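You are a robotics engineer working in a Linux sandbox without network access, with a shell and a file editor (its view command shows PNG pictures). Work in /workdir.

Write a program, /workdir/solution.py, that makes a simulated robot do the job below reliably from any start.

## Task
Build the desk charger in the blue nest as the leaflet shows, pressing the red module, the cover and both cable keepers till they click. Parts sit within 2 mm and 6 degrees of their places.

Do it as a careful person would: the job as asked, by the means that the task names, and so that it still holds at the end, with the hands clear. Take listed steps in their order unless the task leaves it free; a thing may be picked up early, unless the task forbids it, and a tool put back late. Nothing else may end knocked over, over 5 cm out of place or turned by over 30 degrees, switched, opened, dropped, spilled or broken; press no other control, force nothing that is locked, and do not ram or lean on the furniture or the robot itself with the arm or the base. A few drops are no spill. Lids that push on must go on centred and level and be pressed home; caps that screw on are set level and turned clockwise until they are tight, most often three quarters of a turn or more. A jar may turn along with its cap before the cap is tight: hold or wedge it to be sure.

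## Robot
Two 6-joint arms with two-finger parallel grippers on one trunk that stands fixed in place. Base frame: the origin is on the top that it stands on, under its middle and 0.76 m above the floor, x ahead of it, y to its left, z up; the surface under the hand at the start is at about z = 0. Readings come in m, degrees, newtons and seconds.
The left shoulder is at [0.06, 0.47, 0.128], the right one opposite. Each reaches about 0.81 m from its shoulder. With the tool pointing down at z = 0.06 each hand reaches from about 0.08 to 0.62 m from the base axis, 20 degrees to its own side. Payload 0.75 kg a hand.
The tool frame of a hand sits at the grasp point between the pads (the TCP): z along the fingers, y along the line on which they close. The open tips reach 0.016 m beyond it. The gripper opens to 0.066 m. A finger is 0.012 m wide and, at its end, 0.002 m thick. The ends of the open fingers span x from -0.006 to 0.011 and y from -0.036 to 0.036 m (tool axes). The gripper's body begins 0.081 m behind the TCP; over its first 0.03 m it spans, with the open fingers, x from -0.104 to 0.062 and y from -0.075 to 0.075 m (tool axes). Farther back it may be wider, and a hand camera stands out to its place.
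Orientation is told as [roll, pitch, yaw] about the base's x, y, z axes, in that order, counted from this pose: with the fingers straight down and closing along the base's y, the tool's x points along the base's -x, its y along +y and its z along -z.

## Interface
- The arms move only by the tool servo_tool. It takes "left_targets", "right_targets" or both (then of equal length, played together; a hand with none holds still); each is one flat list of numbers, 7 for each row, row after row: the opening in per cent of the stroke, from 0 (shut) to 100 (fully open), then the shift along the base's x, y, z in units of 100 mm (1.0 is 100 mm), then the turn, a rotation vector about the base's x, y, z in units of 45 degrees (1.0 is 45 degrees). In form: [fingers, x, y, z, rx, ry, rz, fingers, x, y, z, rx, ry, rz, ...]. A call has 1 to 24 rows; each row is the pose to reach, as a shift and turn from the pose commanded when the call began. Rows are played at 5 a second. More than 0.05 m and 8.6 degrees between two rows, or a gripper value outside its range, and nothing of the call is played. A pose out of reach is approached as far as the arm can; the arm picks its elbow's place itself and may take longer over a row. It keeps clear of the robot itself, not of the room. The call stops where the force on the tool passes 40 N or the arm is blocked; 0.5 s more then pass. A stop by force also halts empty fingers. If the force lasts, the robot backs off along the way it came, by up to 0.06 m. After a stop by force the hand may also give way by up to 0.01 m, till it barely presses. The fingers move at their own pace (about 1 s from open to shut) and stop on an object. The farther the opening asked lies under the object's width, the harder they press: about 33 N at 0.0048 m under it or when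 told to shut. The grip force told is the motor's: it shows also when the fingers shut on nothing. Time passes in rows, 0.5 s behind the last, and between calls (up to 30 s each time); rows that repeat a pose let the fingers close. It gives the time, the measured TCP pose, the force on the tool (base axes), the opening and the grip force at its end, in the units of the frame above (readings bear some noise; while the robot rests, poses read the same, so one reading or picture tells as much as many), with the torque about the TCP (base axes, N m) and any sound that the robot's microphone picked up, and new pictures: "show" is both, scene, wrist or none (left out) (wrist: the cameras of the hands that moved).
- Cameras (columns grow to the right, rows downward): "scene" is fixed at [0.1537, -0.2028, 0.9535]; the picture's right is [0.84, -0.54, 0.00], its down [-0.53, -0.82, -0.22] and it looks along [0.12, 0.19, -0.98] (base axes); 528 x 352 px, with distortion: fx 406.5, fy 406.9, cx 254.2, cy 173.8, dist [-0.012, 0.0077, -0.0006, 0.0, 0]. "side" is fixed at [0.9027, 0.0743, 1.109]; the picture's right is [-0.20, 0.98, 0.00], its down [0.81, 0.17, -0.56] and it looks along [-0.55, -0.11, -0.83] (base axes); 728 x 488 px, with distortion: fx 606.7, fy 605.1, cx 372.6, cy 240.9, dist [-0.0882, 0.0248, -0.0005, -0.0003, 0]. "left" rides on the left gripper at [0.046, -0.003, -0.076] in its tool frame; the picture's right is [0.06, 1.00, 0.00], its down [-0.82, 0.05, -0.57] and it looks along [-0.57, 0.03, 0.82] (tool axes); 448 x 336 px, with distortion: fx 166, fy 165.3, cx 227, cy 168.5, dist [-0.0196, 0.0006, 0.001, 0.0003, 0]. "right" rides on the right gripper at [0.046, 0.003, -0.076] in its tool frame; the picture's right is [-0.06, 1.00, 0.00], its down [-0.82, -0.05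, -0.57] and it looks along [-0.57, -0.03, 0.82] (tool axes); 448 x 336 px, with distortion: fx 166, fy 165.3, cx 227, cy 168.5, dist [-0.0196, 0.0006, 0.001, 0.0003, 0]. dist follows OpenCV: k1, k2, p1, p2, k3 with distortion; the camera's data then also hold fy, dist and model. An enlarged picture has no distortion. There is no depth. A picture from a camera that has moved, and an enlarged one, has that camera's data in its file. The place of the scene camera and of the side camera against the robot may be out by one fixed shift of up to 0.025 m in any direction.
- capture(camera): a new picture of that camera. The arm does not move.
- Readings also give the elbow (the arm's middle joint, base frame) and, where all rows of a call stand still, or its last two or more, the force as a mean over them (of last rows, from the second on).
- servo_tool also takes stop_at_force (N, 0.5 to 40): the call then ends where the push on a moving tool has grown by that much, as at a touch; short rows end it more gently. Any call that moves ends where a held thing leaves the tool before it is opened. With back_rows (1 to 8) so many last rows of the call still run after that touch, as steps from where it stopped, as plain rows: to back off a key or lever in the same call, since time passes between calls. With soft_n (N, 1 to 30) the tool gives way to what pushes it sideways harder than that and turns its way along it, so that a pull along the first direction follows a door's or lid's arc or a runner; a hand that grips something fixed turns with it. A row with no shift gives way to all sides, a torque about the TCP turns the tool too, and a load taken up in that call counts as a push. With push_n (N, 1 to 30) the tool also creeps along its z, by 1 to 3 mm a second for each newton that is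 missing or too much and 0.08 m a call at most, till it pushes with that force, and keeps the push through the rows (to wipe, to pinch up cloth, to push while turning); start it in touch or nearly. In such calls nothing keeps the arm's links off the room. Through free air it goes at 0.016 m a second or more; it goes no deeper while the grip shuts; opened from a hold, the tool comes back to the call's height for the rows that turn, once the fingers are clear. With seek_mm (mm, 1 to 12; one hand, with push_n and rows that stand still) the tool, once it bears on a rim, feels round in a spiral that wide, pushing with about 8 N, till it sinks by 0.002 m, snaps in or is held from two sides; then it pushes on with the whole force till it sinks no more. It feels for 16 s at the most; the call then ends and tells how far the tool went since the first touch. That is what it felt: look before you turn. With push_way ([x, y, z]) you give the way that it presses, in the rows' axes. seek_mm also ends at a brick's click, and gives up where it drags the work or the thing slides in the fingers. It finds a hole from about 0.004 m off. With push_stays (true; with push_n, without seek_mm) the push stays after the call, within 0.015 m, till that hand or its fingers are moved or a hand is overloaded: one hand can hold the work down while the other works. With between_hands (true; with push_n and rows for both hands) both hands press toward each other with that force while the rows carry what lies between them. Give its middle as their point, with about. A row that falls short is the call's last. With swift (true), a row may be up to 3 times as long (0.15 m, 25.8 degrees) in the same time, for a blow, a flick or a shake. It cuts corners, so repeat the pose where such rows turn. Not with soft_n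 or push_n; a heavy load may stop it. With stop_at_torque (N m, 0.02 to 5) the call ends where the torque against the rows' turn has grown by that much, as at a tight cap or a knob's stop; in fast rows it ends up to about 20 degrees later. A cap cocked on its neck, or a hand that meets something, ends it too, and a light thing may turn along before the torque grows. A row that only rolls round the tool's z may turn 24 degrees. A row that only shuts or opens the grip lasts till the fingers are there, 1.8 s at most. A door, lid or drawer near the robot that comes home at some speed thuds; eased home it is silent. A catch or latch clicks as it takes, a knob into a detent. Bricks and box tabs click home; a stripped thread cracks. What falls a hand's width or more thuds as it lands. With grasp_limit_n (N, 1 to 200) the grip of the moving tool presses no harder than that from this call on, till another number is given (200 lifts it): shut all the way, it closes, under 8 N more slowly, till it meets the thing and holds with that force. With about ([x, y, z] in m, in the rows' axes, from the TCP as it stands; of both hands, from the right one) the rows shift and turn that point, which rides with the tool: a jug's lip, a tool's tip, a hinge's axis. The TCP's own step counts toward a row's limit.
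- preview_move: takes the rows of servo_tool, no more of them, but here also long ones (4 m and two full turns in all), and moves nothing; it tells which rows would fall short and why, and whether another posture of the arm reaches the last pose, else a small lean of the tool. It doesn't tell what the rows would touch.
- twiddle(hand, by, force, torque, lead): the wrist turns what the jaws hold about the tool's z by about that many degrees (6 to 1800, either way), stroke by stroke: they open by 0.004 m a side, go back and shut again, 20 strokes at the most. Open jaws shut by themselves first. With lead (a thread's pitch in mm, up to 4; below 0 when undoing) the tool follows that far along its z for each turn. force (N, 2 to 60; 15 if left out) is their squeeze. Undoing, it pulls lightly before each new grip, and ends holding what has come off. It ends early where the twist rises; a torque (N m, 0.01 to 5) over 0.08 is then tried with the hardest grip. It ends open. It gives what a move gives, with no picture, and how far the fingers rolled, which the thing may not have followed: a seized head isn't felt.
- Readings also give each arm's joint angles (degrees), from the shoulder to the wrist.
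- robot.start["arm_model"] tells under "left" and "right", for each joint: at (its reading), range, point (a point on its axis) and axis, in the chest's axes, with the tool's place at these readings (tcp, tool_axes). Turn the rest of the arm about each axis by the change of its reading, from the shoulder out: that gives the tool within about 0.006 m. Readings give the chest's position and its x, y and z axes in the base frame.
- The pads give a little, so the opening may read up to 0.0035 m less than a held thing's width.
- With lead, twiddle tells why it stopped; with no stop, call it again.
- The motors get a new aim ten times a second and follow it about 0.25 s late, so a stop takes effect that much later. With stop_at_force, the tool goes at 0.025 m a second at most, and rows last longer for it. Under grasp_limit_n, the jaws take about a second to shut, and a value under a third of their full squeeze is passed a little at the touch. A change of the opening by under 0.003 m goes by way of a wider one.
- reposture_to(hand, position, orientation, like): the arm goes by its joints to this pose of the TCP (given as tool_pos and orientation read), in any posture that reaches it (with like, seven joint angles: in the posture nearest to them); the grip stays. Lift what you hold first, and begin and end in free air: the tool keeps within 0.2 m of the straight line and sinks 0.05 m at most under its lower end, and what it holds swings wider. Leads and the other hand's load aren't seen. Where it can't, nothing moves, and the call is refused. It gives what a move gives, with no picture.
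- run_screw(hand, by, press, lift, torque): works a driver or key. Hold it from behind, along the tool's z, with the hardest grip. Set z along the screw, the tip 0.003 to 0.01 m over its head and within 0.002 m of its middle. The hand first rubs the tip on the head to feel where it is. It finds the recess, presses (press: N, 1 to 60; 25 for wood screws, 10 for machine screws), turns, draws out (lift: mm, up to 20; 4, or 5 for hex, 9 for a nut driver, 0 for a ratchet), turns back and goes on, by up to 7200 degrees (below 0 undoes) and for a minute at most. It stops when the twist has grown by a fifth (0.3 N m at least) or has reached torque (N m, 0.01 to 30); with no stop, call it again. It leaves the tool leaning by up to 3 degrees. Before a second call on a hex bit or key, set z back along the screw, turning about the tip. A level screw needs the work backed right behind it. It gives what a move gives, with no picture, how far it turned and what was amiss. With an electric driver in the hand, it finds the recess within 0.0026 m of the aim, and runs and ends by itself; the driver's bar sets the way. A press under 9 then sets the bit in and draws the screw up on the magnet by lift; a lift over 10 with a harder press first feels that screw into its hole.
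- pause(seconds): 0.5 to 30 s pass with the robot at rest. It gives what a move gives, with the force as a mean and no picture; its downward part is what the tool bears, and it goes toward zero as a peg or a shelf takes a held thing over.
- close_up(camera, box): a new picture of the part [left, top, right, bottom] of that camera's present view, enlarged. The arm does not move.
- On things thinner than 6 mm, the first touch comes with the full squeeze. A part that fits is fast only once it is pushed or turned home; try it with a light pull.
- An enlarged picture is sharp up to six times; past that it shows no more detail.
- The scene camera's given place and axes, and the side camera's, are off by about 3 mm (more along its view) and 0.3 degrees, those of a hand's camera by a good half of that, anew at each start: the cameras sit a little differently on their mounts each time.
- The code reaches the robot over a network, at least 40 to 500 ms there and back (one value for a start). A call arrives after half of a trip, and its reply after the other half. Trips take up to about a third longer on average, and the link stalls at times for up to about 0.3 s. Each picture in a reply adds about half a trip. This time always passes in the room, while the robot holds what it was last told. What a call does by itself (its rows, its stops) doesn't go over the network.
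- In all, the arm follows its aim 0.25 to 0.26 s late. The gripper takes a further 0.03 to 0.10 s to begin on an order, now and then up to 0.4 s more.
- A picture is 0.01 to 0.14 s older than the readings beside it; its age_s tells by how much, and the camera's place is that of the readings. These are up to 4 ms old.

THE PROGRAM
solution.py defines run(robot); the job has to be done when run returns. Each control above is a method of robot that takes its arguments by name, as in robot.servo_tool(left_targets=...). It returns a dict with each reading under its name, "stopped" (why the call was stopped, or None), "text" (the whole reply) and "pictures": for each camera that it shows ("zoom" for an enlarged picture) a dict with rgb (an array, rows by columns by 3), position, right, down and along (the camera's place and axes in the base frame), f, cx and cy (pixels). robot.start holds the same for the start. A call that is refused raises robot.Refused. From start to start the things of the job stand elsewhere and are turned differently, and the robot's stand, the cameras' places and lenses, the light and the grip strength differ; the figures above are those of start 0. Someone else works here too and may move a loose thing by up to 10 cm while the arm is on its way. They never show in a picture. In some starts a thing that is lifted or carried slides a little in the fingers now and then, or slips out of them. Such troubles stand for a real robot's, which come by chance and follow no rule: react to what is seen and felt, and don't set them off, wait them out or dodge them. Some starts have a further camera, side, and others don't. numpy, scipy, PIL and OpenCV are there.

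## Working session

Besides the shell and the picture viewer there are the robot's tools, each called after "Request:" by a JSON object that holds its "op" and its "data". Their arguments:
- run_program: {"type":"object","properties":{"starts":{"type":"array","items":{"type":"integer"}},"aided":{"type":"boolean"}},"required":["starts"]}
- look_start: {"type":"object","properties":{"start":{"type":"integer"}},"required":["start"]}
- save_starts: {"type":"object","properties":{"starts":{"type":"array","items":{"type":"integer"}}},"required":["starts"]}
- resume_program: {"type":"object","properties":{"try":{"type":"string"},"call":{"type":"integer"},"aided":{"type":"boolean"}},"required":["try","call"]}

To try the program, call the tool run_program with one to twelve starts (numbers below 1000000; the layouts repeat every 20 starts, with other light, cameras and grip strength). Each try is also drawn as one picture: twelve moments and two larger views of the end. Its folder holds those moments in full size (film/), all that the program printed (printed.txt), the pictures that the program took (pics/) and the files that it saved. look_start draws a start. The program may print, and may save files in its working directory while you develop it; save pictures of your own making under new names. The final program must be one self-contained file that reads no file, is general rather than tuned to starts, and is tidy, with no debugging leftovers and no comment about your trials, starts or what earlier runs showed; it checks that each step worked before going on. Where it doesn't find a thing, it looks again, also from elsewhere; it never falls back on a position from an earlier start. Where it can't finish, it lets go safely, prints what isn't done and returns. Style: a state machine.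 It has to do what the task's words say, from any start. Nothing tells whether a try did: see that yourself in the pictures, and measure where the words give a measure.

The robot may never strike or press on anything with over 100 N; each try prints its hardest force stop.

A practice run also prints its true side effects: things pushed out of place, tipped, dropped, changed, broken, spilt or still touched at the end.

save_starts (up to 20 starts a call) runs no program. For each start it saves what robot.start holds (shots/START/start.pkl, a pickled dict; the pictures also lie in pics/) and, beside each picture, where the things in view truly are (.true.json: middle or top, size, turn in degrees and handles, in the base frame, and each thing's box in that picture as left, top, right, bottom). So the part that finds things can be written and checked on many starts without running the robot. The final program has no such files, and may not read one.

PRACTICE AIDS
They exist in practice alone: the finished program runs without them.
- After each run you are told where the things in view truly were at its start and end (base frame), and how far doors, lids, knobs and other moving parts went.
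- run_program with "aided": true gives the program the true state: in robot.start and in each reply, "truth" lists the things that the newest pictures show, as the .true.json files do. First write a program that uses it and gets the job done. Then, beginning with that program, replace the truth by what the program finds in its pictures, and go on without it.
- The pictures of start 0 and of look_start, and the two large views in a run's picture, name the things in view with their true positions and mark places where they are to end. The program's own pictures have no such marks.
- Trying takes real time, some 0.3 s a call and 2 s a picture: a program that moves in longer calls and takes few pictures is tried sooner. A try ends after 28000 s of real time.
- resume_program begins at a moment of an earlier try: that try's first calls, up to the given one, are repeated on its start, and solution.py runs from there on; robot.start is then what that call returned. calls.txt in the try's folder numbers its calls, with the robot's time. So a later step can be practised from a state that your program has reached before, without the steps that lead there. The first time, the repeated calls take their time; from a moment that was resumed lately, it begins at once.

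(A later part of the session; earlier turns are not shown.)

Request:
{"op": "run_program", "data": {"starts": [200,203,204,207,208,210,211,212,213,214,216,218], "aided": true}}

```text
start 200: the program ran to its end; ended at 1169 s after 577 calls; force stops 0; side effects: none; picture: runs/027_start200/film.png
truly, at the start (base frame, m): assembly nest middle [0.19, -0.075, 0.011], turned -76.0 degrees; lower housing middle [0.46, 0.158, 0.021], turned 179.0 degrees; main board middle [0.517, -0.119, 0.018], turned -81.0 degrees; mains inlet middle [0.254, 0.15, 0.011], turned 110.0 degrees; blue port block middle [0.517, -0.065, 0.009], turned 6.0 degrees; orange port block middle [0.362, 0.066, 0.023], turned 162.0 degrees; cooling block middle [0.379, -0.142, 0.021], turned -90.0 degrees; light guide middle [0.277, 0.058, 0.016], turned 4.0 degrees; control module middle [0.202, 0.063, 0.003], turned -66.0 degrees; top cover middle [0.277, -0.224, 0.013], turned 178.0 degrees; cable keeper middle [0.445, -0.027, 0.02], turned -50.0 degrees; cable keeper middle [0.348, -0.014, 0.02], turned 127.0 degrees; feeder side door middle [0.445, -0.459, 0.271], turned to 0.0 degrees (shut 0.0, open 110.0); kit tray middle [0.395, -0.022, 0.006], turned -90.0 degrees; torn foam tray middle [0.446, -0.294, 0.01], turned -105.0 degrees; manual feed button middle [0.568, -0.448, 0.06], slid to -0.0 (shut 0.0, open 0.003)
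truly, at the end (base frame, m): assembly nest middle [0.19, -0.075, 0.011], turned -76.0 degrees; lower housing middle [0.19, -0.075, 0.026], turned -76.0 degrees; main board middle [0.19, -0.075, 0.033], turned -75.0 degrees; mains inlet middle [0.178, -0.028, 0.033], turned -76.0 degrees; blue port block middle [0.215, -0.119, 0.033], turned -76.0 degrees; orange port block middle [0.189, -0.125, 0.033], turned -76.0 degrees; cooling block middle [0.19, -0.073, 0.033], turned 105.0 degrees; light guide middle [0.201, -0.099, 0.036], turned -116.0 degrees; control module middle [0.194, -0.087, 0.035], turned 105.0 degrees; top cover middle [0.19, -0.075, 0.042], turned -76.0 degrees; cable keeper middle [0.183, -0.044, 0.057], turned 103.0 degrees; cable keeper middle [0.188, -0.067, 0.057], turned 104.0 degrees; usb test plug middle [0.203, 0.525, 0.004], turned -90.0 degrees; fitted charger board middle [0.267, 0.436, 0.01], turned -105.0 degrees; charger middle [0.278, 0.433, 0.01], turned -105.0 degrees; fitted charger board middle [0.291, 0.334, 0.01], turned -50.0 degrees
truly, parts that move: feeder side door turns from 0 (shut) to 110 (open) degrees: 0 at the start, 0 to 0 on the way, 0 at the end; manual feed button slides from 0 (shut) to 3 (open) mm: -0 at the start, -0 to -0 on the way, -0 at the end; tester power button slides from 0 (shut) to 3 (open) mm: -0 at the start, -0 to -0 on the way, -0 at the end
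The charger is built.
END done 11 calls 577 t=1169 real=1586 cpu=169

start 203: the program ran to its end; ended at 1253 s after 568 calls; force stops 0; side effects: none; picture: runs/027_start203/film.png
truly, at the start (base frame, m): assembly nest middle [0.17, -0.093, 0.011], turned 160.0 degrees; lower housing middle [0.457, -0.01, 0.02], turned -90.0 degrees; main board middle [0.455, -0.25, 0.022], turned -90.0 degrees; mains inlet middle [0.437, 0.086, 0.011], turned -178.0 degrees; blue port block middle [0.384, -0.232, 0.023], turned 130.0 degrees; orange port block middle [0.371, -0.272, 0.023], turned 117.0 degrees; cooling block middle [0.521, 0.049, 0.005], turned -2.0 degrees; light guide middle [0.22, -0.257, 0.016], turned -73.0 degrees; control module middle [0.325, -0.002, 0.018], turned -90.0 degrees; top cover middle [0.457, -0.138, 0.018], turned -90.0 degrees; cable keeper middle [0.512, -0.251, 0.007], turned 164.0 degrees; cable keeper middle [0.262, -0.271, 0.008], turned -48.0 degrees; closing jig middle [0.33, 0.12, 0.021], turned -90.0 degrees; kit tray middle [0.395, -0.122, 0.006], turned -90.0 degrees; screwed charger board middle [0.475, 0.12, 0.02], turned -80.0 degrees; fitted charger board middle [0.291, 0.234, 0.01], turned -50.0 degrees
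truly, at the end (base frame, m): assembly nest middle [0.171, -0.093, 0.011], turned 160.0 degrees; lower housing middle [0.17, -0.093, 0.026], turned -20.0 degrees; main board middle [0.17, -0.093, 0.033], turned -20.0 degrees; mains inlet middle [0.124, -0.077, 0.033], turned -20.0 degrees; blue port block middle [0.22, -0.097, 0.033], turned -20.0 degrees; orange port block middle [0.212, -0.122, 0.033], turned -19.0 degrees; cooling block middle [0.169, -0.093, 0.033], turned 159.0 degrees; light guide middle [0.197, -0.099, 0.036], turned 173.0 degrees; control module middle [0.183, -0.098, 0.035], turned -20.0 degrees; top cover middle [0.17, -0.093, 0.042], turned -19.0 degrees; cable keeper middle [0.14, -0.082, 0.057], turned -20.0 degrees; cable keeper middle [0.163, -0.09, 0.057], turned -19.0 degrees; usb test plug middle [0.203, 0.425, 0.004], turned -90.0 degrees; tester power button middle [0.244, 0.475, 0.027], slid to -0.0 (shut 0.0, open 0.003); test button middle [0.244, 0.522, 0.027], slid to -0.0 (shut 0.0, open 0.003); fitted charger board middle [0.267, 0.336, 0.01], turned -105.0 degrees
truly, parts that move: tester power button slides from 0 (shut) to 3 (open) mm: -0 at the start, -0 to -0 on the way, -0 at the end; test button slides from 0 (shut) to 3 (open) mm: -0 at the start, -0 to -0 on the way, -0 at the end
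The charger is built.
END done 11 calls 568 t=1252 real=1744 cpu=151

start 204: the program ran to its end; ended at 1465 s after 639 calls; force stops 0; side effects: none; picture: runs/027_start204/film.png
truly, at the start (base frame, m): assembly nest middle [0.184, -0.033, 0.011], turned -160.0 degrees; lower housing middle [0.457, 0.09, 0.02], turned -90.0 degrees; main board middle [0.47, -0.164, 0.023], turned -178.0 degrees; mains inlet middle [0.346, 0.147, 0.023], turned -65.0 degrees; blue port block middle [0.376, -0.173, 0.023], turned -24.0 degrees; orange port block middle [0.315, -0.219, 0.009], turned 99.0 degrees; cooling block middle [0.388, -0.055, 0.017], turned -63.0 degrees; light guide middle [0.278, 0.137, 0.016], turned 123.0 degrees; control module middle [0.225, 0.091, 0.003], turned -155.0 degrees; top cover middle [0.457, -0.038, 0.018], turned -90.0 degrees; cable keeper middle [0.232, -0.148, 0.008], turned -111.0 degrees; cable keeper middle [0.413, 0.203, 0.008], turned 65.0 degrees; closing jig middle [0.33, 0.22, 0.021], turned -90.0 degrees; kit tray middle [0.395, -0.022, 0.006], turned -90.0 degrees; screwed charger board middle [0.475, 0.22, 0.02], turned -80.0 degrees; torn foam tray middle [0.446, -0.294, 0.01], turned -105.0 degrees
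truly, at the end (base frame, m): assembly nest middle [0.184, -0.033, 0.011], turned -160.0 degrees; lower housing middle [0.184, -0.033, 0.026], turned 20.0 degrees; main board middle [0.184, -0.034, 0.033], turned 20.0 degrees; mains inlet middle [0.346, 0.147, 0.023], turned -65.0 degrees; blue port block middle [0.376, -0.173, 0.023], turned -24.0 degrees; orange port block middle [0.315, -0.219, 0.009], turned 99.0 degrees; cooling block middle [0.183, -0.034, 0.033], turned -160.0 degrees; light guide middle [0.209, -0.021, 0.036], turned 36.0 degrees; control module middle [0.202, -0.029, 0.034], turned 20.0 degrees; top cover middle [0.457, -0.038, 0.018], turned -90.0 degrees; cable keeper middle [0.232, -0.148, 0.008], turned -111.0 degrees; cable keeper middle [0.413, 0.203, 0.008], turned 65.0 degrees; usb test plug middle [0.203, 0.525, 0.004], turned -90.0 degrees; fitted charger board middle [0.267, 0.436, 0.01], turned -105.0 degrees; electric screwdriver middle [0.268, -0.47, 0.02], turned -33.0 degrees; charger middle [0.278, 0.433, 0.01], turned -105.0 degrees
truly, parts that move: feeder side door turns from 0 (shut) to 110 (open) degrees: 0 at the start, 0 to 0 on the way, 0 at the end
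red module: it is not in the fingers as it should be
light guide: it may have come loose
red module: it is not where it was let go
light guide: it may have come loose
red module: it is nowhere to be seen
red module: it is nowhere to be seen
Not fitted: red module, mains inlet, orange port block, blue port block, top cover, first cable keeper, second cable keeper
END done 4 calls 639 t=1465 real=1886 cpu=260

start 207: the program ran to its end; ended at 961 s after 524 calls; force stops 0; side effects: none; picture: runs/027_start207/film.png
truly, at the start (base frame, m): assembly nest middle [0.179, -0.134, 0.011], turned 105.0 degrees; lower housing middle [0.457, 0.04, 0.02], turned -90.0 degrees; main board middle [0.308, -0.26, 0.02], turned -28.0 degrees; mains inlet middle [0.222, 0.046, 0.011], turned -92.0 degrees; blue port block middle [0.345, -0.148, 0.023], turned -165.0 degrees; orange port block middle [0.346, -0.082, 0.023], turned -73.0 degrees; cooling block middle [0.506, -0.225, 0.012], turned 180.0 degrees; light guide middle [0.177, 0.031, 0.016], turned 112.0 degrees; control module middle [0.325, 0.048, 0.018], turned -90.0 degrees; top cover middle [0.457, -0.088, 0.018], turned -90.0 degrees; cable keeper middle [0.275, 0.092, 0.008], turned 34.0 degrees; cable keeper middle [0.469, -0.186, 0.019], turned -88.0 degrees; feeder side door middle [0.445, -0.509, 0.271], turned to 0.0 degrees (shut 0.0, open 110.0); closing jig middle [0.33, 0.17, 0.021], turned -90.0 degrees; kit tray middle [0.395, -0.072, 0.006], turned -90.0 degrees; torn foam tray middle [0.446, -0.344, 0.01], turned -105.0 degrees
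truly, at the end (base frame, m): assembly nest middle [0.178, -0.134, 0.011], turned 104.0 degrees; lower housing middle [0.178, -0.134, 0.026], turned -76.0 degrees; main board middle [0.178, -0.134, 0.033], turned -76.0 degrees; mains inlet middle [0.166, -0.087, 0.033], turned -76.0 degrees; blue port block middle [0.203, -0.178, 0.033], turned -76.0 degrees; orange port block middle [0.177, -0.185, 0.033], turned -76.0 degrees; cooling block middle [0.177, -0.133, 0.033], turned -77.0 degrees; light guide middle [0.188, -0.16, 0.036], turned -30.0 degrees; control module middle [0.181, -0.147, 0.035], turned 103.0 degrees; top cover middle [0.178, -0.134, 0.042], turned -75.0 degrees; cable keeper middle [0.176, -0.127, 0.057], turned -76.0 degrees; cable keeper middle [0.17, -0.103, 0.057], turned 105.0 degrees; usb test plug middle [0.203, 0.475, 0.004], turned -90.0 degrees; fitted charger board middle [0.267, 0.386, 0.01], turned -105.0 degrees; tester power button middle [0.244, 0.525, 0.027], slid to -0.0 (shut 0.0, open 0.003); charger middle [0.278, 0.383, 0.01], turned -105.0 degrees
truly, parts that move: feeder side door turns from 0 (shut) to 110 (open) degrees: 0 at the start, 0 to 0 on the way, 0 at the end; counter reset button slides from 0 (shut) to 3 (open) mm: -0 at the start, -0 to -0 on the way, -0 at the end; tester power button slides from 0 (shut) to 3 (open) mm: -0 at the start, -0 to -0 on the way, -0 at the end
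cooling block: the fingers did not close on it as planned
The charger is built.
END done 11 calls 524 t=961 real=1423 cpu=146

start 208: the program ran to its end; ended at 923 s after 494 calls; force stops 0; side effects: none; picture: runs/027_start208/film.png
truly, at the start (base frame, m): assembly nest middle [0.186, 0.089, 0.011], turned 20.0 degrees; lower housing middle [0.472, 0.19, 0.022], turned 1.0 degrees; main board middle [0.364, 0.127, 0.023], turned 177.0 degrees; mains inlet middle [0.348, 0.232, 0.023], turned -118.0 degrees; blue port block middle [0.354, -0.027, 0.023], turned 78.0 degrees; orange port block middle [0.519, -0.021, 0.011], turned -155.0 degrees; cooling block middle [0.199, -0.157, 0.005], turned -64.0 degrees; light guide middle [0.272, -0.006, 0.006], turned 90.0 degrees; control module middle [0.436, 0.272, 0.003], turned -164.0 degrees; top cover middle [0.457, 0.062, 0.018], turned -90.0 degrees; cable keeper middle [0.264, 0.221, 0.008], turned -68.0 degrees; cable keeper middle [0.379, -0.064, 0.02], turned 71.0 degrees; closing jig middle [0.33, 0.32, 0.021], turned -90.0 degrees; screwed charger board middle [0.475, 0.32, 0.02], turned -80.0 degrees; kit tray middle [0.395, 0.078, 0.006], turned -90.0 degrees; screwed charger board middle [0.49, 0.41, 0.02], turned -110.0 degrees
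truly, at the end (base frame, m): assembly nest middle [0.186, 0.089, 0.011], turned 20.0 degrees; lower housing middle [0.186, 0.089, 0.026], turned 21.0 degrees; main board middle [0.186, 0.088, 0.033], turned 21.0 degrees; mains inlet middle [0.141, 0.071, 0.033], turned 21.0 degrees; blue port block middle [0.227, 0.118, 0.033], turned 21.0 degrees; orange port block middle [0.236, 0.094, 0.033], turned 21.0 degrees; cooling block middle [0.185, 0.088, 0.033], turned -159.0 degrees; light guide middle [0.21, 0.102, 0.036], turned -9.0 degrees; control module middle [0.198, 0.093, 0.035], turned -160.0 degrees; top cover middle [0.186, 0.089, 0.042], turned 21.0 degrees; cable keeper middle [0.179, 0.086, 0.057], turned 21.0 degrees; cable keeper middle [0.157, 0.077, 0.057], turned 21.0 degrees; electric screwdriver middle [0.268, -0.37, 0.02], turned -33.0 degrees; fitted charger board middle [0.291, 0.434, 0.01], turned -50.0 degrees; usb test plug middle [0.203, 0.625, 0.004], turned -90.0 degrees; fitted charger board middle [0.267, 0.536, 0.01], turned -105.0 degrees
truly, parts that move: feeder side door turns from 0 (shut) to 110 (open) degrees: 0 at the start, 0 to 0 on the way, 0 at the end; direction switch slides from 0 (shut) to 12 (open) mm: 0 at the start, 0 to 0 on the way, 0 at the end
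The charger is built.
END done 11 calls 494 t=923 real=1363 cpu=141

start 210: the program ran to its end; ended at 1169 s after 537 calls; force stops 0; side effects: none; picture: runs/027_start210/film.png
truly, at the start (base frame, m): assembly nest middle [0.188, -0.068, 0.011], turned -63.0 degrees; lower housing middle [0.457, 0.04, 0.02], turned -90.0 degrees; main board middle [0.426, -0.2, 0.023], turned 38.0 degrees; mains inlet middle [0.345, 0.005, 0.023], turned 60.0 degrees; blue port block middle [0.295, -0.269, 0.011], turned -133.0 degrees; orange port block middle [0.23, 0.087, 0.011], turned -11.0 degrees; cooling block middle [0.522, -0.214, 0.005], turned 166.0 degrees; light guide middle [0.307, -0.314, 0.016], turned -9.0 degrees; control module middle [0.523, -0.171, 0.003], turned 158.0 degrees; top cover middle [0.457, -0.088, 0.018], turned -90.0 degrees; cable keeper middle [0.282, -0.193, 0.007], turned -148.0 degrees; cable keeper middle [0.268, 0.072, 0.008], turned 142.0 degrees; closing jig middle [0.33, 0.17, 0.021], turned -90.0 degrees; kit tray middle [0.395, -0.072, 0.006], turned -90.0 degrees; screwed charger board middle [0.475, 0.17, 0.02], turned -80.0 degrees; unscrewed charger board middle [0.59, 0.148, 0.03], turned -86.0 degrees
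truly, at the end (base frame, m): assembly nest middle [0.188, -0.068, 0.011], turned -63.0 degrees; lower housing middle [0.188, -0.068, 0.026], turned -63.0 degrees; main board middle [0.188, -0.068, 0.033], turned -63.0 degrees; mains inlet middle [0.166, -0.025, 0.033], turned -63.0 degrees; blue port block middle [0.222, -0.106, 0.033], turned -64.0 degrees; orange port block middle [0.199, -0.118, 0.033], turned -64.0 degrees; cooling block middle [0.188, -0.067, 0.033], turned -62.0 degrees; light guide middle [0.204, -0.09, 0.036], turned 128.0 degrees; control module middle [0.194, -0.08, 0.035], turned 117.0 degrees; top cover middle [0.188, -0.068, 0.042], turned -64.0 degrees; cable keeper middle [0.174, -0.04, 0.057], turned -63.0 degrees; cable keeper middle [0.185, -0.061, 0.057], turned -64.0 degrees; usb test plug middle [0.203, 0.475, 0.004], turned -90.0 degrees; fitted charger board middle [0.267, 0.386, 0.01], turned -105.0 degrees; tester power button middle [0.244, 0.525, 0.027], slid to -0.0 (shut 0.0, open 0.003); charger middle [0.278, 0.383, 0.01], turned -105.0 degrees
truly, parts that move: feeder side door turns from 0 (shut) to 110 (open) degrees: 0 at the start, 0 to 0 on the way, 0 at the end; tester power button slides from 0 (shut) to 3 (open) mm: -0 at the start, -0 to -0 on the way, -0 at the end
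The charger is built.
END done 11 calls 537 t=1169 real=1599 cpu=181

start 211: the simulator could not run this start; take another

start 212: the program ran to its end; ended at 1115 s after 515 calls; force stops 0; side effects: none; picture: runs/027_start212/film.png
truly, at the start (base frame, m): assembly nest middle [0.21, -0.009, 0.011], turned -96.0 degrees; lower housing middle [0.457, 0.09, 0.02], turned -90.0 degrees; main board middle [0.455, -0.15, 0.022], turned -90.0 degrees; mains inlet middle [0.371, 0.136, 0.023], turned 75.0 degrees; blue port block middle [0.512, -0.133, 0.011], turned -45.0 degrees; orange port block middle [0.24, 0.147, 0.011], turned -109.0 degrees; cooling block middle [0.213, -0.224, 0.005], turned -162.0 degrees; light guide middle [0.185, 0.116, 0.016], turned -114.0 degrees; control module middle [0.2, -0.15, 0.003], turned 127.0 degrees; top cover middle [0.457, -0.038, 0.018], turned -90.0 degrees; cable keeper middle [0.364, -0.069, 0.02], turned 180.0 degrees; cable keeper middle [0.279, -0.12, 0.007], turned -21.0 degrees; kit tray middle [0.395, -0.022, 0.006], turned -90.0 degrees; closing jig middle [0.33, 0.22, 0.021], turned -90.0 degrees; screwed charger board middle [0.475, 0.22, 0.02], turned -80.0 degrees; feeder side door middle [0.445, -0.459, 0.271], turned to 0.0 degrees (shut 0.0, open 110.0)
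truly, at the end (base frame, m): assembly nest middle [0.21, -0.009, 0.011], turned -96.0 degrees; lower housing middle [0.21, -0.008, 0.026], turned 84.0 degrees; main board middle [0.209, -0.008, 0.033], turned 84.0 degrees; mains inlet middle [0.205, -0.057, 0.033], turned 84.0 degrees; blue port block middle [0.202, 0.042, 0.033], turned 84.0 degrees; orange port block middle [0.228, 0.039, 0.033], turned 84.0 degrees; cooling block middle [0.21, -0.009, 0.033], turned -96.0 degrees; light guide middle [0.209, 0.02, 0.036], turned 30.0 degrees; control module middle [0.211, 0.005, 0.035], turned -97.0 degrees; top cover middle [0.21, -0.008, 0.042], turned 85.0 degrees; cable keeper middle [0.207, -0.04, 0.057], turned 85.0 degrees; cable keeper middle [0.209, -0.016, 0.057], turned -96.0 degrees; usb test plug middle [0.203, 0.525, 0.004], turned -90.0 degrees; fitted charger board middle [0.267, 0.436, 0.01], turned -105.0 degrees; electric screwdriver middle [0.268, -0.47, 0.02], turned -33.0 degrees; charger middle [0.278, 0.433, 0.01], turned -105.0 degrees
truly, parts that move: feeder side door turns from 0 (shut) to 110 (open) degrees: 0 at the start, 0 to 0 on the way, 0 at the end; direction switch slides from 0 (shut) to 12 (open) mm: 0 at the start, 0 to 0 on the way, 0 at the end
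The charger is built.
END done 11 calls 515 t=1114 real=1515 cpu=136

start 213: the program ran to its end; ended at 1458 s after 761 calls; force stops 0; side effects: none; picture: runs/027_start213/film.png
truly, at the start (base frame, m): assembly nest middle [0.23, 0.089, 0.011], turned -92.0 degrees; lower housing middle [0.457, 0.19, 0.02], turned -90.0 degrees; main board middle [0.455, -0.05, 0.022], turned -90.0 degrees; mains inlet middle [0.334, 0.084, 0.023], turned -92.0 degrees; blue port block middle [0.223, -0.059, 0.011], turned -101.0 degrees; orange port block middle [0.384, -0.014, 0.023], turned 99.0 degrees; cooling block middle [0.267, -0.07, 0.005], turned 163.0 degrees; light guide middle [0.327, -0.042, 0.024], turned 39.0 degrees; control module middle [0.269, 0.221, 0.003], turned -40.0 degrees; top cover middle [0.457, 0.062, 0.018], turned -90.0 degrees; cable keeper middle [0.319, 0.136, 0.02], turned -59.0 degrees; cable keeper middle [0.316, -0.111, 0.011], turned 151.0 degrees; closing jig middle [0.33, 0.32, 0.021], turned -90.0 degrees; screwed charger board middle [0.475, 0.32, 0.02], turned -80.0 degrees; torn foam tray middle [0.446, -0.194, 0.01], turned -105.0 degrees; kit tray middle [0.395, 0.078, 0.006], turned -90.0 degrees
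truly, at the end (base frame, m): assembly nest middle [0.23, 0.089, 0.011], turned -92.0 degrees; lower housing middle [0.23, 0.09, 0.026], turned 88.0 degrees; main board middle [0.23, 0.09, 0.033], turned 88.0 degrees; mains inlet middle [0.229, 0.041, 0.033], turned 88.0 degrees; blue port block middle [0.219, 0.139, 0.033], turned 88.0 degrees; orange port block middle [0.245, 0.138, 0.033], turned 89.0 degrees; cooling block middle [0.23, 0.089, 0.033], turned -92.0 degrees; light guide middle [0.227, 0.117, 0.036], turned -35.0 degrees; control module middle [0.231, 0.103, 0.035], turned -92.0 degrees; top cover middle [0.23, 0.09, 0.042], turned 88.0 degrees; cable keeper middle [0.229, 0.058, 0.057], turned -92.0 degrees; cable keeper middle [0.23, 0.082, 0.057], turned -92.0 degrees; electric screwdriver middle [0.268, -0.37, 0.02], turned -33.0 degrees; fitted charger board middle [0.291, 0.434, 0.01], turned -50.0 degrees; fitted charger board middle [0.267, 0.536, 0.01], turned -105.0 degrees; usb test plug middle [0.203, 0.625, 0.004], turned -90.0 degrees
truly, parts that move: feeder side door turns from 0 (shut) to 110 (open) degrees: 0 at the start, 0 to 0 on the way, 0 at the end; direction switch slides from 0 (shut) to 12 (open) mm: 0 at the start, 0 to 0 on the way, 0 at the end; air valve turns from 0 (shut) to 90 (open) degrees: 90 at the start, 90 to 90 on the way, 90 at the end; manual feed button slides from 0 (shut) to 3 (open) mm: -0 at the start, -0 to -0 on the way, -0 at the end; feeder power button slides from 0 (shut) to 3 (open) mm: -0 at the start, -0 to -0 on the way, -0 at the end
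top cover: the left hand was stopped on its way
top cover: the work is not where it was
top cover: the work is not where it was
top cover: the work is not where it was
top cover: the work is not where it was
The charger is built.
END done 11 calls 761 t=1457 real=1960 cpu=182

start 214: the program ran to its end; ended at 1004 s after 497 calls; force stops 0; side effects: none; picture: runs/027_start214/film.png
truly, at the start (base frame, m): assembly nest middle [0.175, -0.053, 0.011], turned -106.0 degrees; lower housing middle [0.457, 0.14, 0.02], turned -90.0 degrees; main board middle [0.503, -0.095, 0.02], turned 91.0 degrees; mains inlet middle [0.223, 0.091, 0.011], turned 179.0 degrees; blue port block middle [0.322, 0.129, 0.023], turned 176.0 degrees; orange port block middle [0.283, 0.145, 0.011], turned -93.0 degrees; cooling block middle [0.507, 0.091, 0.009], turned -180.0 degrees; light guide middle [0.519, -0.029, 0.016], turned 147.0 degrees; control module middle [0.349, 0.214, 0.003], turned 160.0 degrees; top cover middle [0.457, 0.012, 0.018], turned -90.0 degrees; cable keeper middle [0.348, -0.158, 0.011], turned 180.0 degrees; cable keeper middle [0.364, 0.139, 0.02], turned -105.0 degrees; torn foam tray middle [0.446, -0.244, 0.01], turned -105.0 degrees; kit tray middle [0.395, 0.028, 0.006], turned -90.0 degrees; closing jig middle [0.33, 0.27, 0.021], turned -90.0 degrees; feeder side door middle [0.445, -0.409, 0.271], turned to 0.0 degrees (shut 0.0, open 110.0)
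truly, at the end (base frame, m): assembly nest middle [0.175, -0.053, 0.011], turned -106.0 degrees; lower housing middle [0.175, -0.054, 0.026], turned 74.0 degrees; main board middle [0.175, -0.054, 0.033], turned 74.0 degrees; mains inlet middle [0.162, -0.101, 0.033], turned 74.0 degrees; blue port block middle [0.176, -0.003, 0.033], turned 74.0 degrees; orange port block middle [0.201, -0.01, 0.033], turned 74.0 degrees; cooling block middle [0.175, -0.055, 0.033], turned -106.0 degrees; light guide middle [0.179, -0.027, 0.036], turned 72.0 degrees; control module middle [0.179, -0.041, 0.035], turned 74.0 degrees; top cover middle [0.175, -0.054, 0.042], turned 75.0 degrees; cable keeper middle [0.173, -0.061, 0.057], turned 74.0 degrees; cable keeper middle [0.167, -0.085, 0.057], turned 75.0 degrees; electric screwdriver middle [0.268, -0.42, 0.02], turned -33.0 degrees; usb test plug middle [0.203, 0.575, 0.004], turned -90.0 degrees; fitted charger board middle [0.267, 0.486, 0.01], turned -105.0 degrees; fitted charger board middle [0.291, 0.384, 0.01], turned -50.0 degrees
truly, parts that move: feeder side door turns from 0 (shut) to 110 (open) degrees: 0 at the start, 0 to 0 on the way, 0 at the end
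The charger is built.
END done 11 calls 497 t=1004 real=1446 cpu=141

start 216: the program ran to its end; ended at 857 s after 479 calls; force stops 0; side effects: none; picture: runs/027_start216/film.png
truly, at the start (base frame, m): assembly nest middle [0.175, -0.026, 0.011], turned -96.0 degrees; lower housing middle [0.457, 0.09, 0.02], turned -90.0 degrees; main board middle [0.288, 0.006, 0.021], turned 47.0 degrees; mains inlet middle [0.343, -0.112, 0.023], turned 54.0 degrees; blue port block middle [0.277, -0.172, 0.011], turned 3.0 degrees; orange port block middle [0.397, -0.007, 0.023], turned 93.0 degrees; cooling block middle [0.206, -0.148, 0.005], turned -71.0 degrees; light guide middle [0.215, 0.097, 0.016], turned -84.0 degrees; control module middle [0.256, 0.119, 0.003], turned 5.0 degrees; top cover middle [0.457, -0.038, 0.018], turned -90.0 degrees; cable keeper middle [0.26, -0.257, 0.008], turned -27.0 degrees; cable keeper middle [0.299, 0.144, 0.02], turned 101.0 degrees; kit tray middle [0.395, -0.022, 0.006], turned -90.0 degrees; feeder side door middle [0.445, -0.459, 0.271], turned to 0.0 degrees (shut 0.0, open 110.0); torn foam tray middle [0.446, -0.294, 0.01], turned -105.0 degrees; closing jig middle [0.33, 0.22, 0.021], turned -90.0 degrees
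truly, at the end (base frame, m): assembly nest middle [0.175, -0.026, 0.011], turned -96.0 degrees; lower housing middle [0.175, -0.026, 0.026], turned 84.0 degrees; main board middle [0.175, -0.026, 0.033], turned 84.0 degrees; mains inlet middle [0.17, -0.075, 0.033], turned 84.0 degrees; blue port block middle [0.167, 0.023, 0.033], turned 84.0 degrees; orange port block middle [0.193, 0.021, 0.033], turned 84.0 degrees; cooling block middle [0.175, -0.027, 0.033], turned -95.0 degrees; light guide middle [0.174, 0.001, 0.036], turned 92.0 degrees; control module middle [0.177, -0.013, 0.035], turned -96.0 degrees; top cover middle [0.175, -0.026, 0.042], turned 85.0 degrees; cable keeper middle [0.174, -0.034, 0.057], turned 85.0 degrees; cable keeper middle [0.172, -0.058, 0.057], turned 84.0 degrees; usb test plug middle [0.203, 0.525, 0.004], turned -90.0 degrees; electric screwdriver middle [0.268, -0.47, 0.02], turned -33.0 degrees; charger middle [0.278, 0.433, 0.01], turned -105.0 degrees
truly, parts that move: feeder side door turns from 0 (shut) to 110 (open) degrees: 0 at the start, 0 to 0 on the way, 0 at the end
cooling block: it is no longer where it was seen
The charger is built.
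END done 11 calls 479 t=857 real=1314 cpu=137

start 218: the program ran to its end; ended at 1385 s after 611 calls; force stops 0; side effects: none; picture: runs/027_start218/film.png
truly, at the start (base frame, m): assembly nest middle [0.18, 0.058, 0.011], turned -158.0 degrees; lower housing middle [0.457, 0.19, 0.02], turned -90.0 degrees; main board middle [0.455, -0.05, 0.022], turned -90.0 degrees; mains inlet middle [0.33, -0.009, 0.023], turned 152.0 degrees; blue port block middle [0.389, 0.273, 0.009], turned 22.0 degrees; orange port block middle [0.285, -0.119, 0.009], turned -33.0 degrees; cooling block middle [0.517, 0.014, 0.005], turned 29.0 degrees; light guide middle [0.38, 0.126, 0.026], turned -92.0 degrees; control module middle [0.242, -0.059, 0.003], turned -71.0 degrees; top cover middle [0.457, 0.062, 0.018], turned -90.0 degrees; cable keeper middle [0.191, 0.199, 0.008], turned -45.0 degrees; cable keeper middle [0.287, -0.168, 0.008], turned -11.0 degrees; torn foam tray middle [0.446, -0.194, 0.01], turned -105.0 degrees; kit tray middle [0.395, 0.078, 0.006], turned -90.0 degrees; closing jig middle [0.33, 0.32, 0.021], turned -90.0 degrees; feeder side door middle [0.445, -0.359, 0.271], turned to 0.0 degrees (shut 0.0, open 110.0)
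truly, at the end (base frame, m): assembly nest middle [0.18, 0.058, 0.011], turned -158.0 degrees; lower housing middle [0.179, 0.058, 0.026], turned 22.0 degrees; main board middle [0.179, 0.059, 0.033], turned 22.0 degrees; mains inlet middle [0.134, 0.04, 0.033], turned 22.0 degrees; blue port block middle [0.22, 0.089, 0.033], turned 22.0 degrees; orange port block middle [0.229, 0.065, 0.033], turned 21.0 degrees; cooling block middle [0.179, 0.059, 0.033], turned -158.0 degrees; light guide middle [0.202, 0.073, 0.036], turned 10.0 degrees; control module middle [0.191, 0.064, 0.035], turned -158.0 degrees; top cover middle [0.179, 0.058, 0.042], turned 22.0 degrees; cable keeper middle [0.172, 0.055, 0.057], turned 22.0 degrees; cable keeper middle [0.15, 0.046, 0.057], turned 22.0 degrees; electric screwdriver middle [0.268, -0.37, 0.02], turned -33.0 degrees
truly, parts that move: feeder side door turns from 0 (shut) to 110 (open) degrees: 0 at the start, 0 to 0 on the way, 0 at the end; counter reset button slides from 0 (shut) to 3 (open) mm: -0 at the start, -0 to -0 on the way, -0 at the end
The charger is built.
END done 11 calls 611 t=1384 real=1817 cpu=176
```

```bash
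cd /workdir; ls; ls bak; wc -l src/*.py; mkdir -p bak/src_f && cp src/*.py bak/src_f/; ls runs | tail -15
```

```text
bak
dev
pics
runs
shots
solution.py
src
start0
src_a
src_b
src_c
src_d
src_e
   100 src/a_geom.py
   187 src/b_model.py
   150 src/c_parts.py
   248 src/d_fit.py
   208 src/e_find.py
   210 src/f_arm.py
   194 src/g_belief.py
   270 src/h_plan.py
   385 src/j_bench.py
   472 src/k_job.py
  2424 total
026_start149
026_start153
026_start158
027_start200
027_start203
027_start204
027_start207
027_start208
027_start210
027_start211
027_start212
027_start213
027_start214
027_start216
027_start218
```

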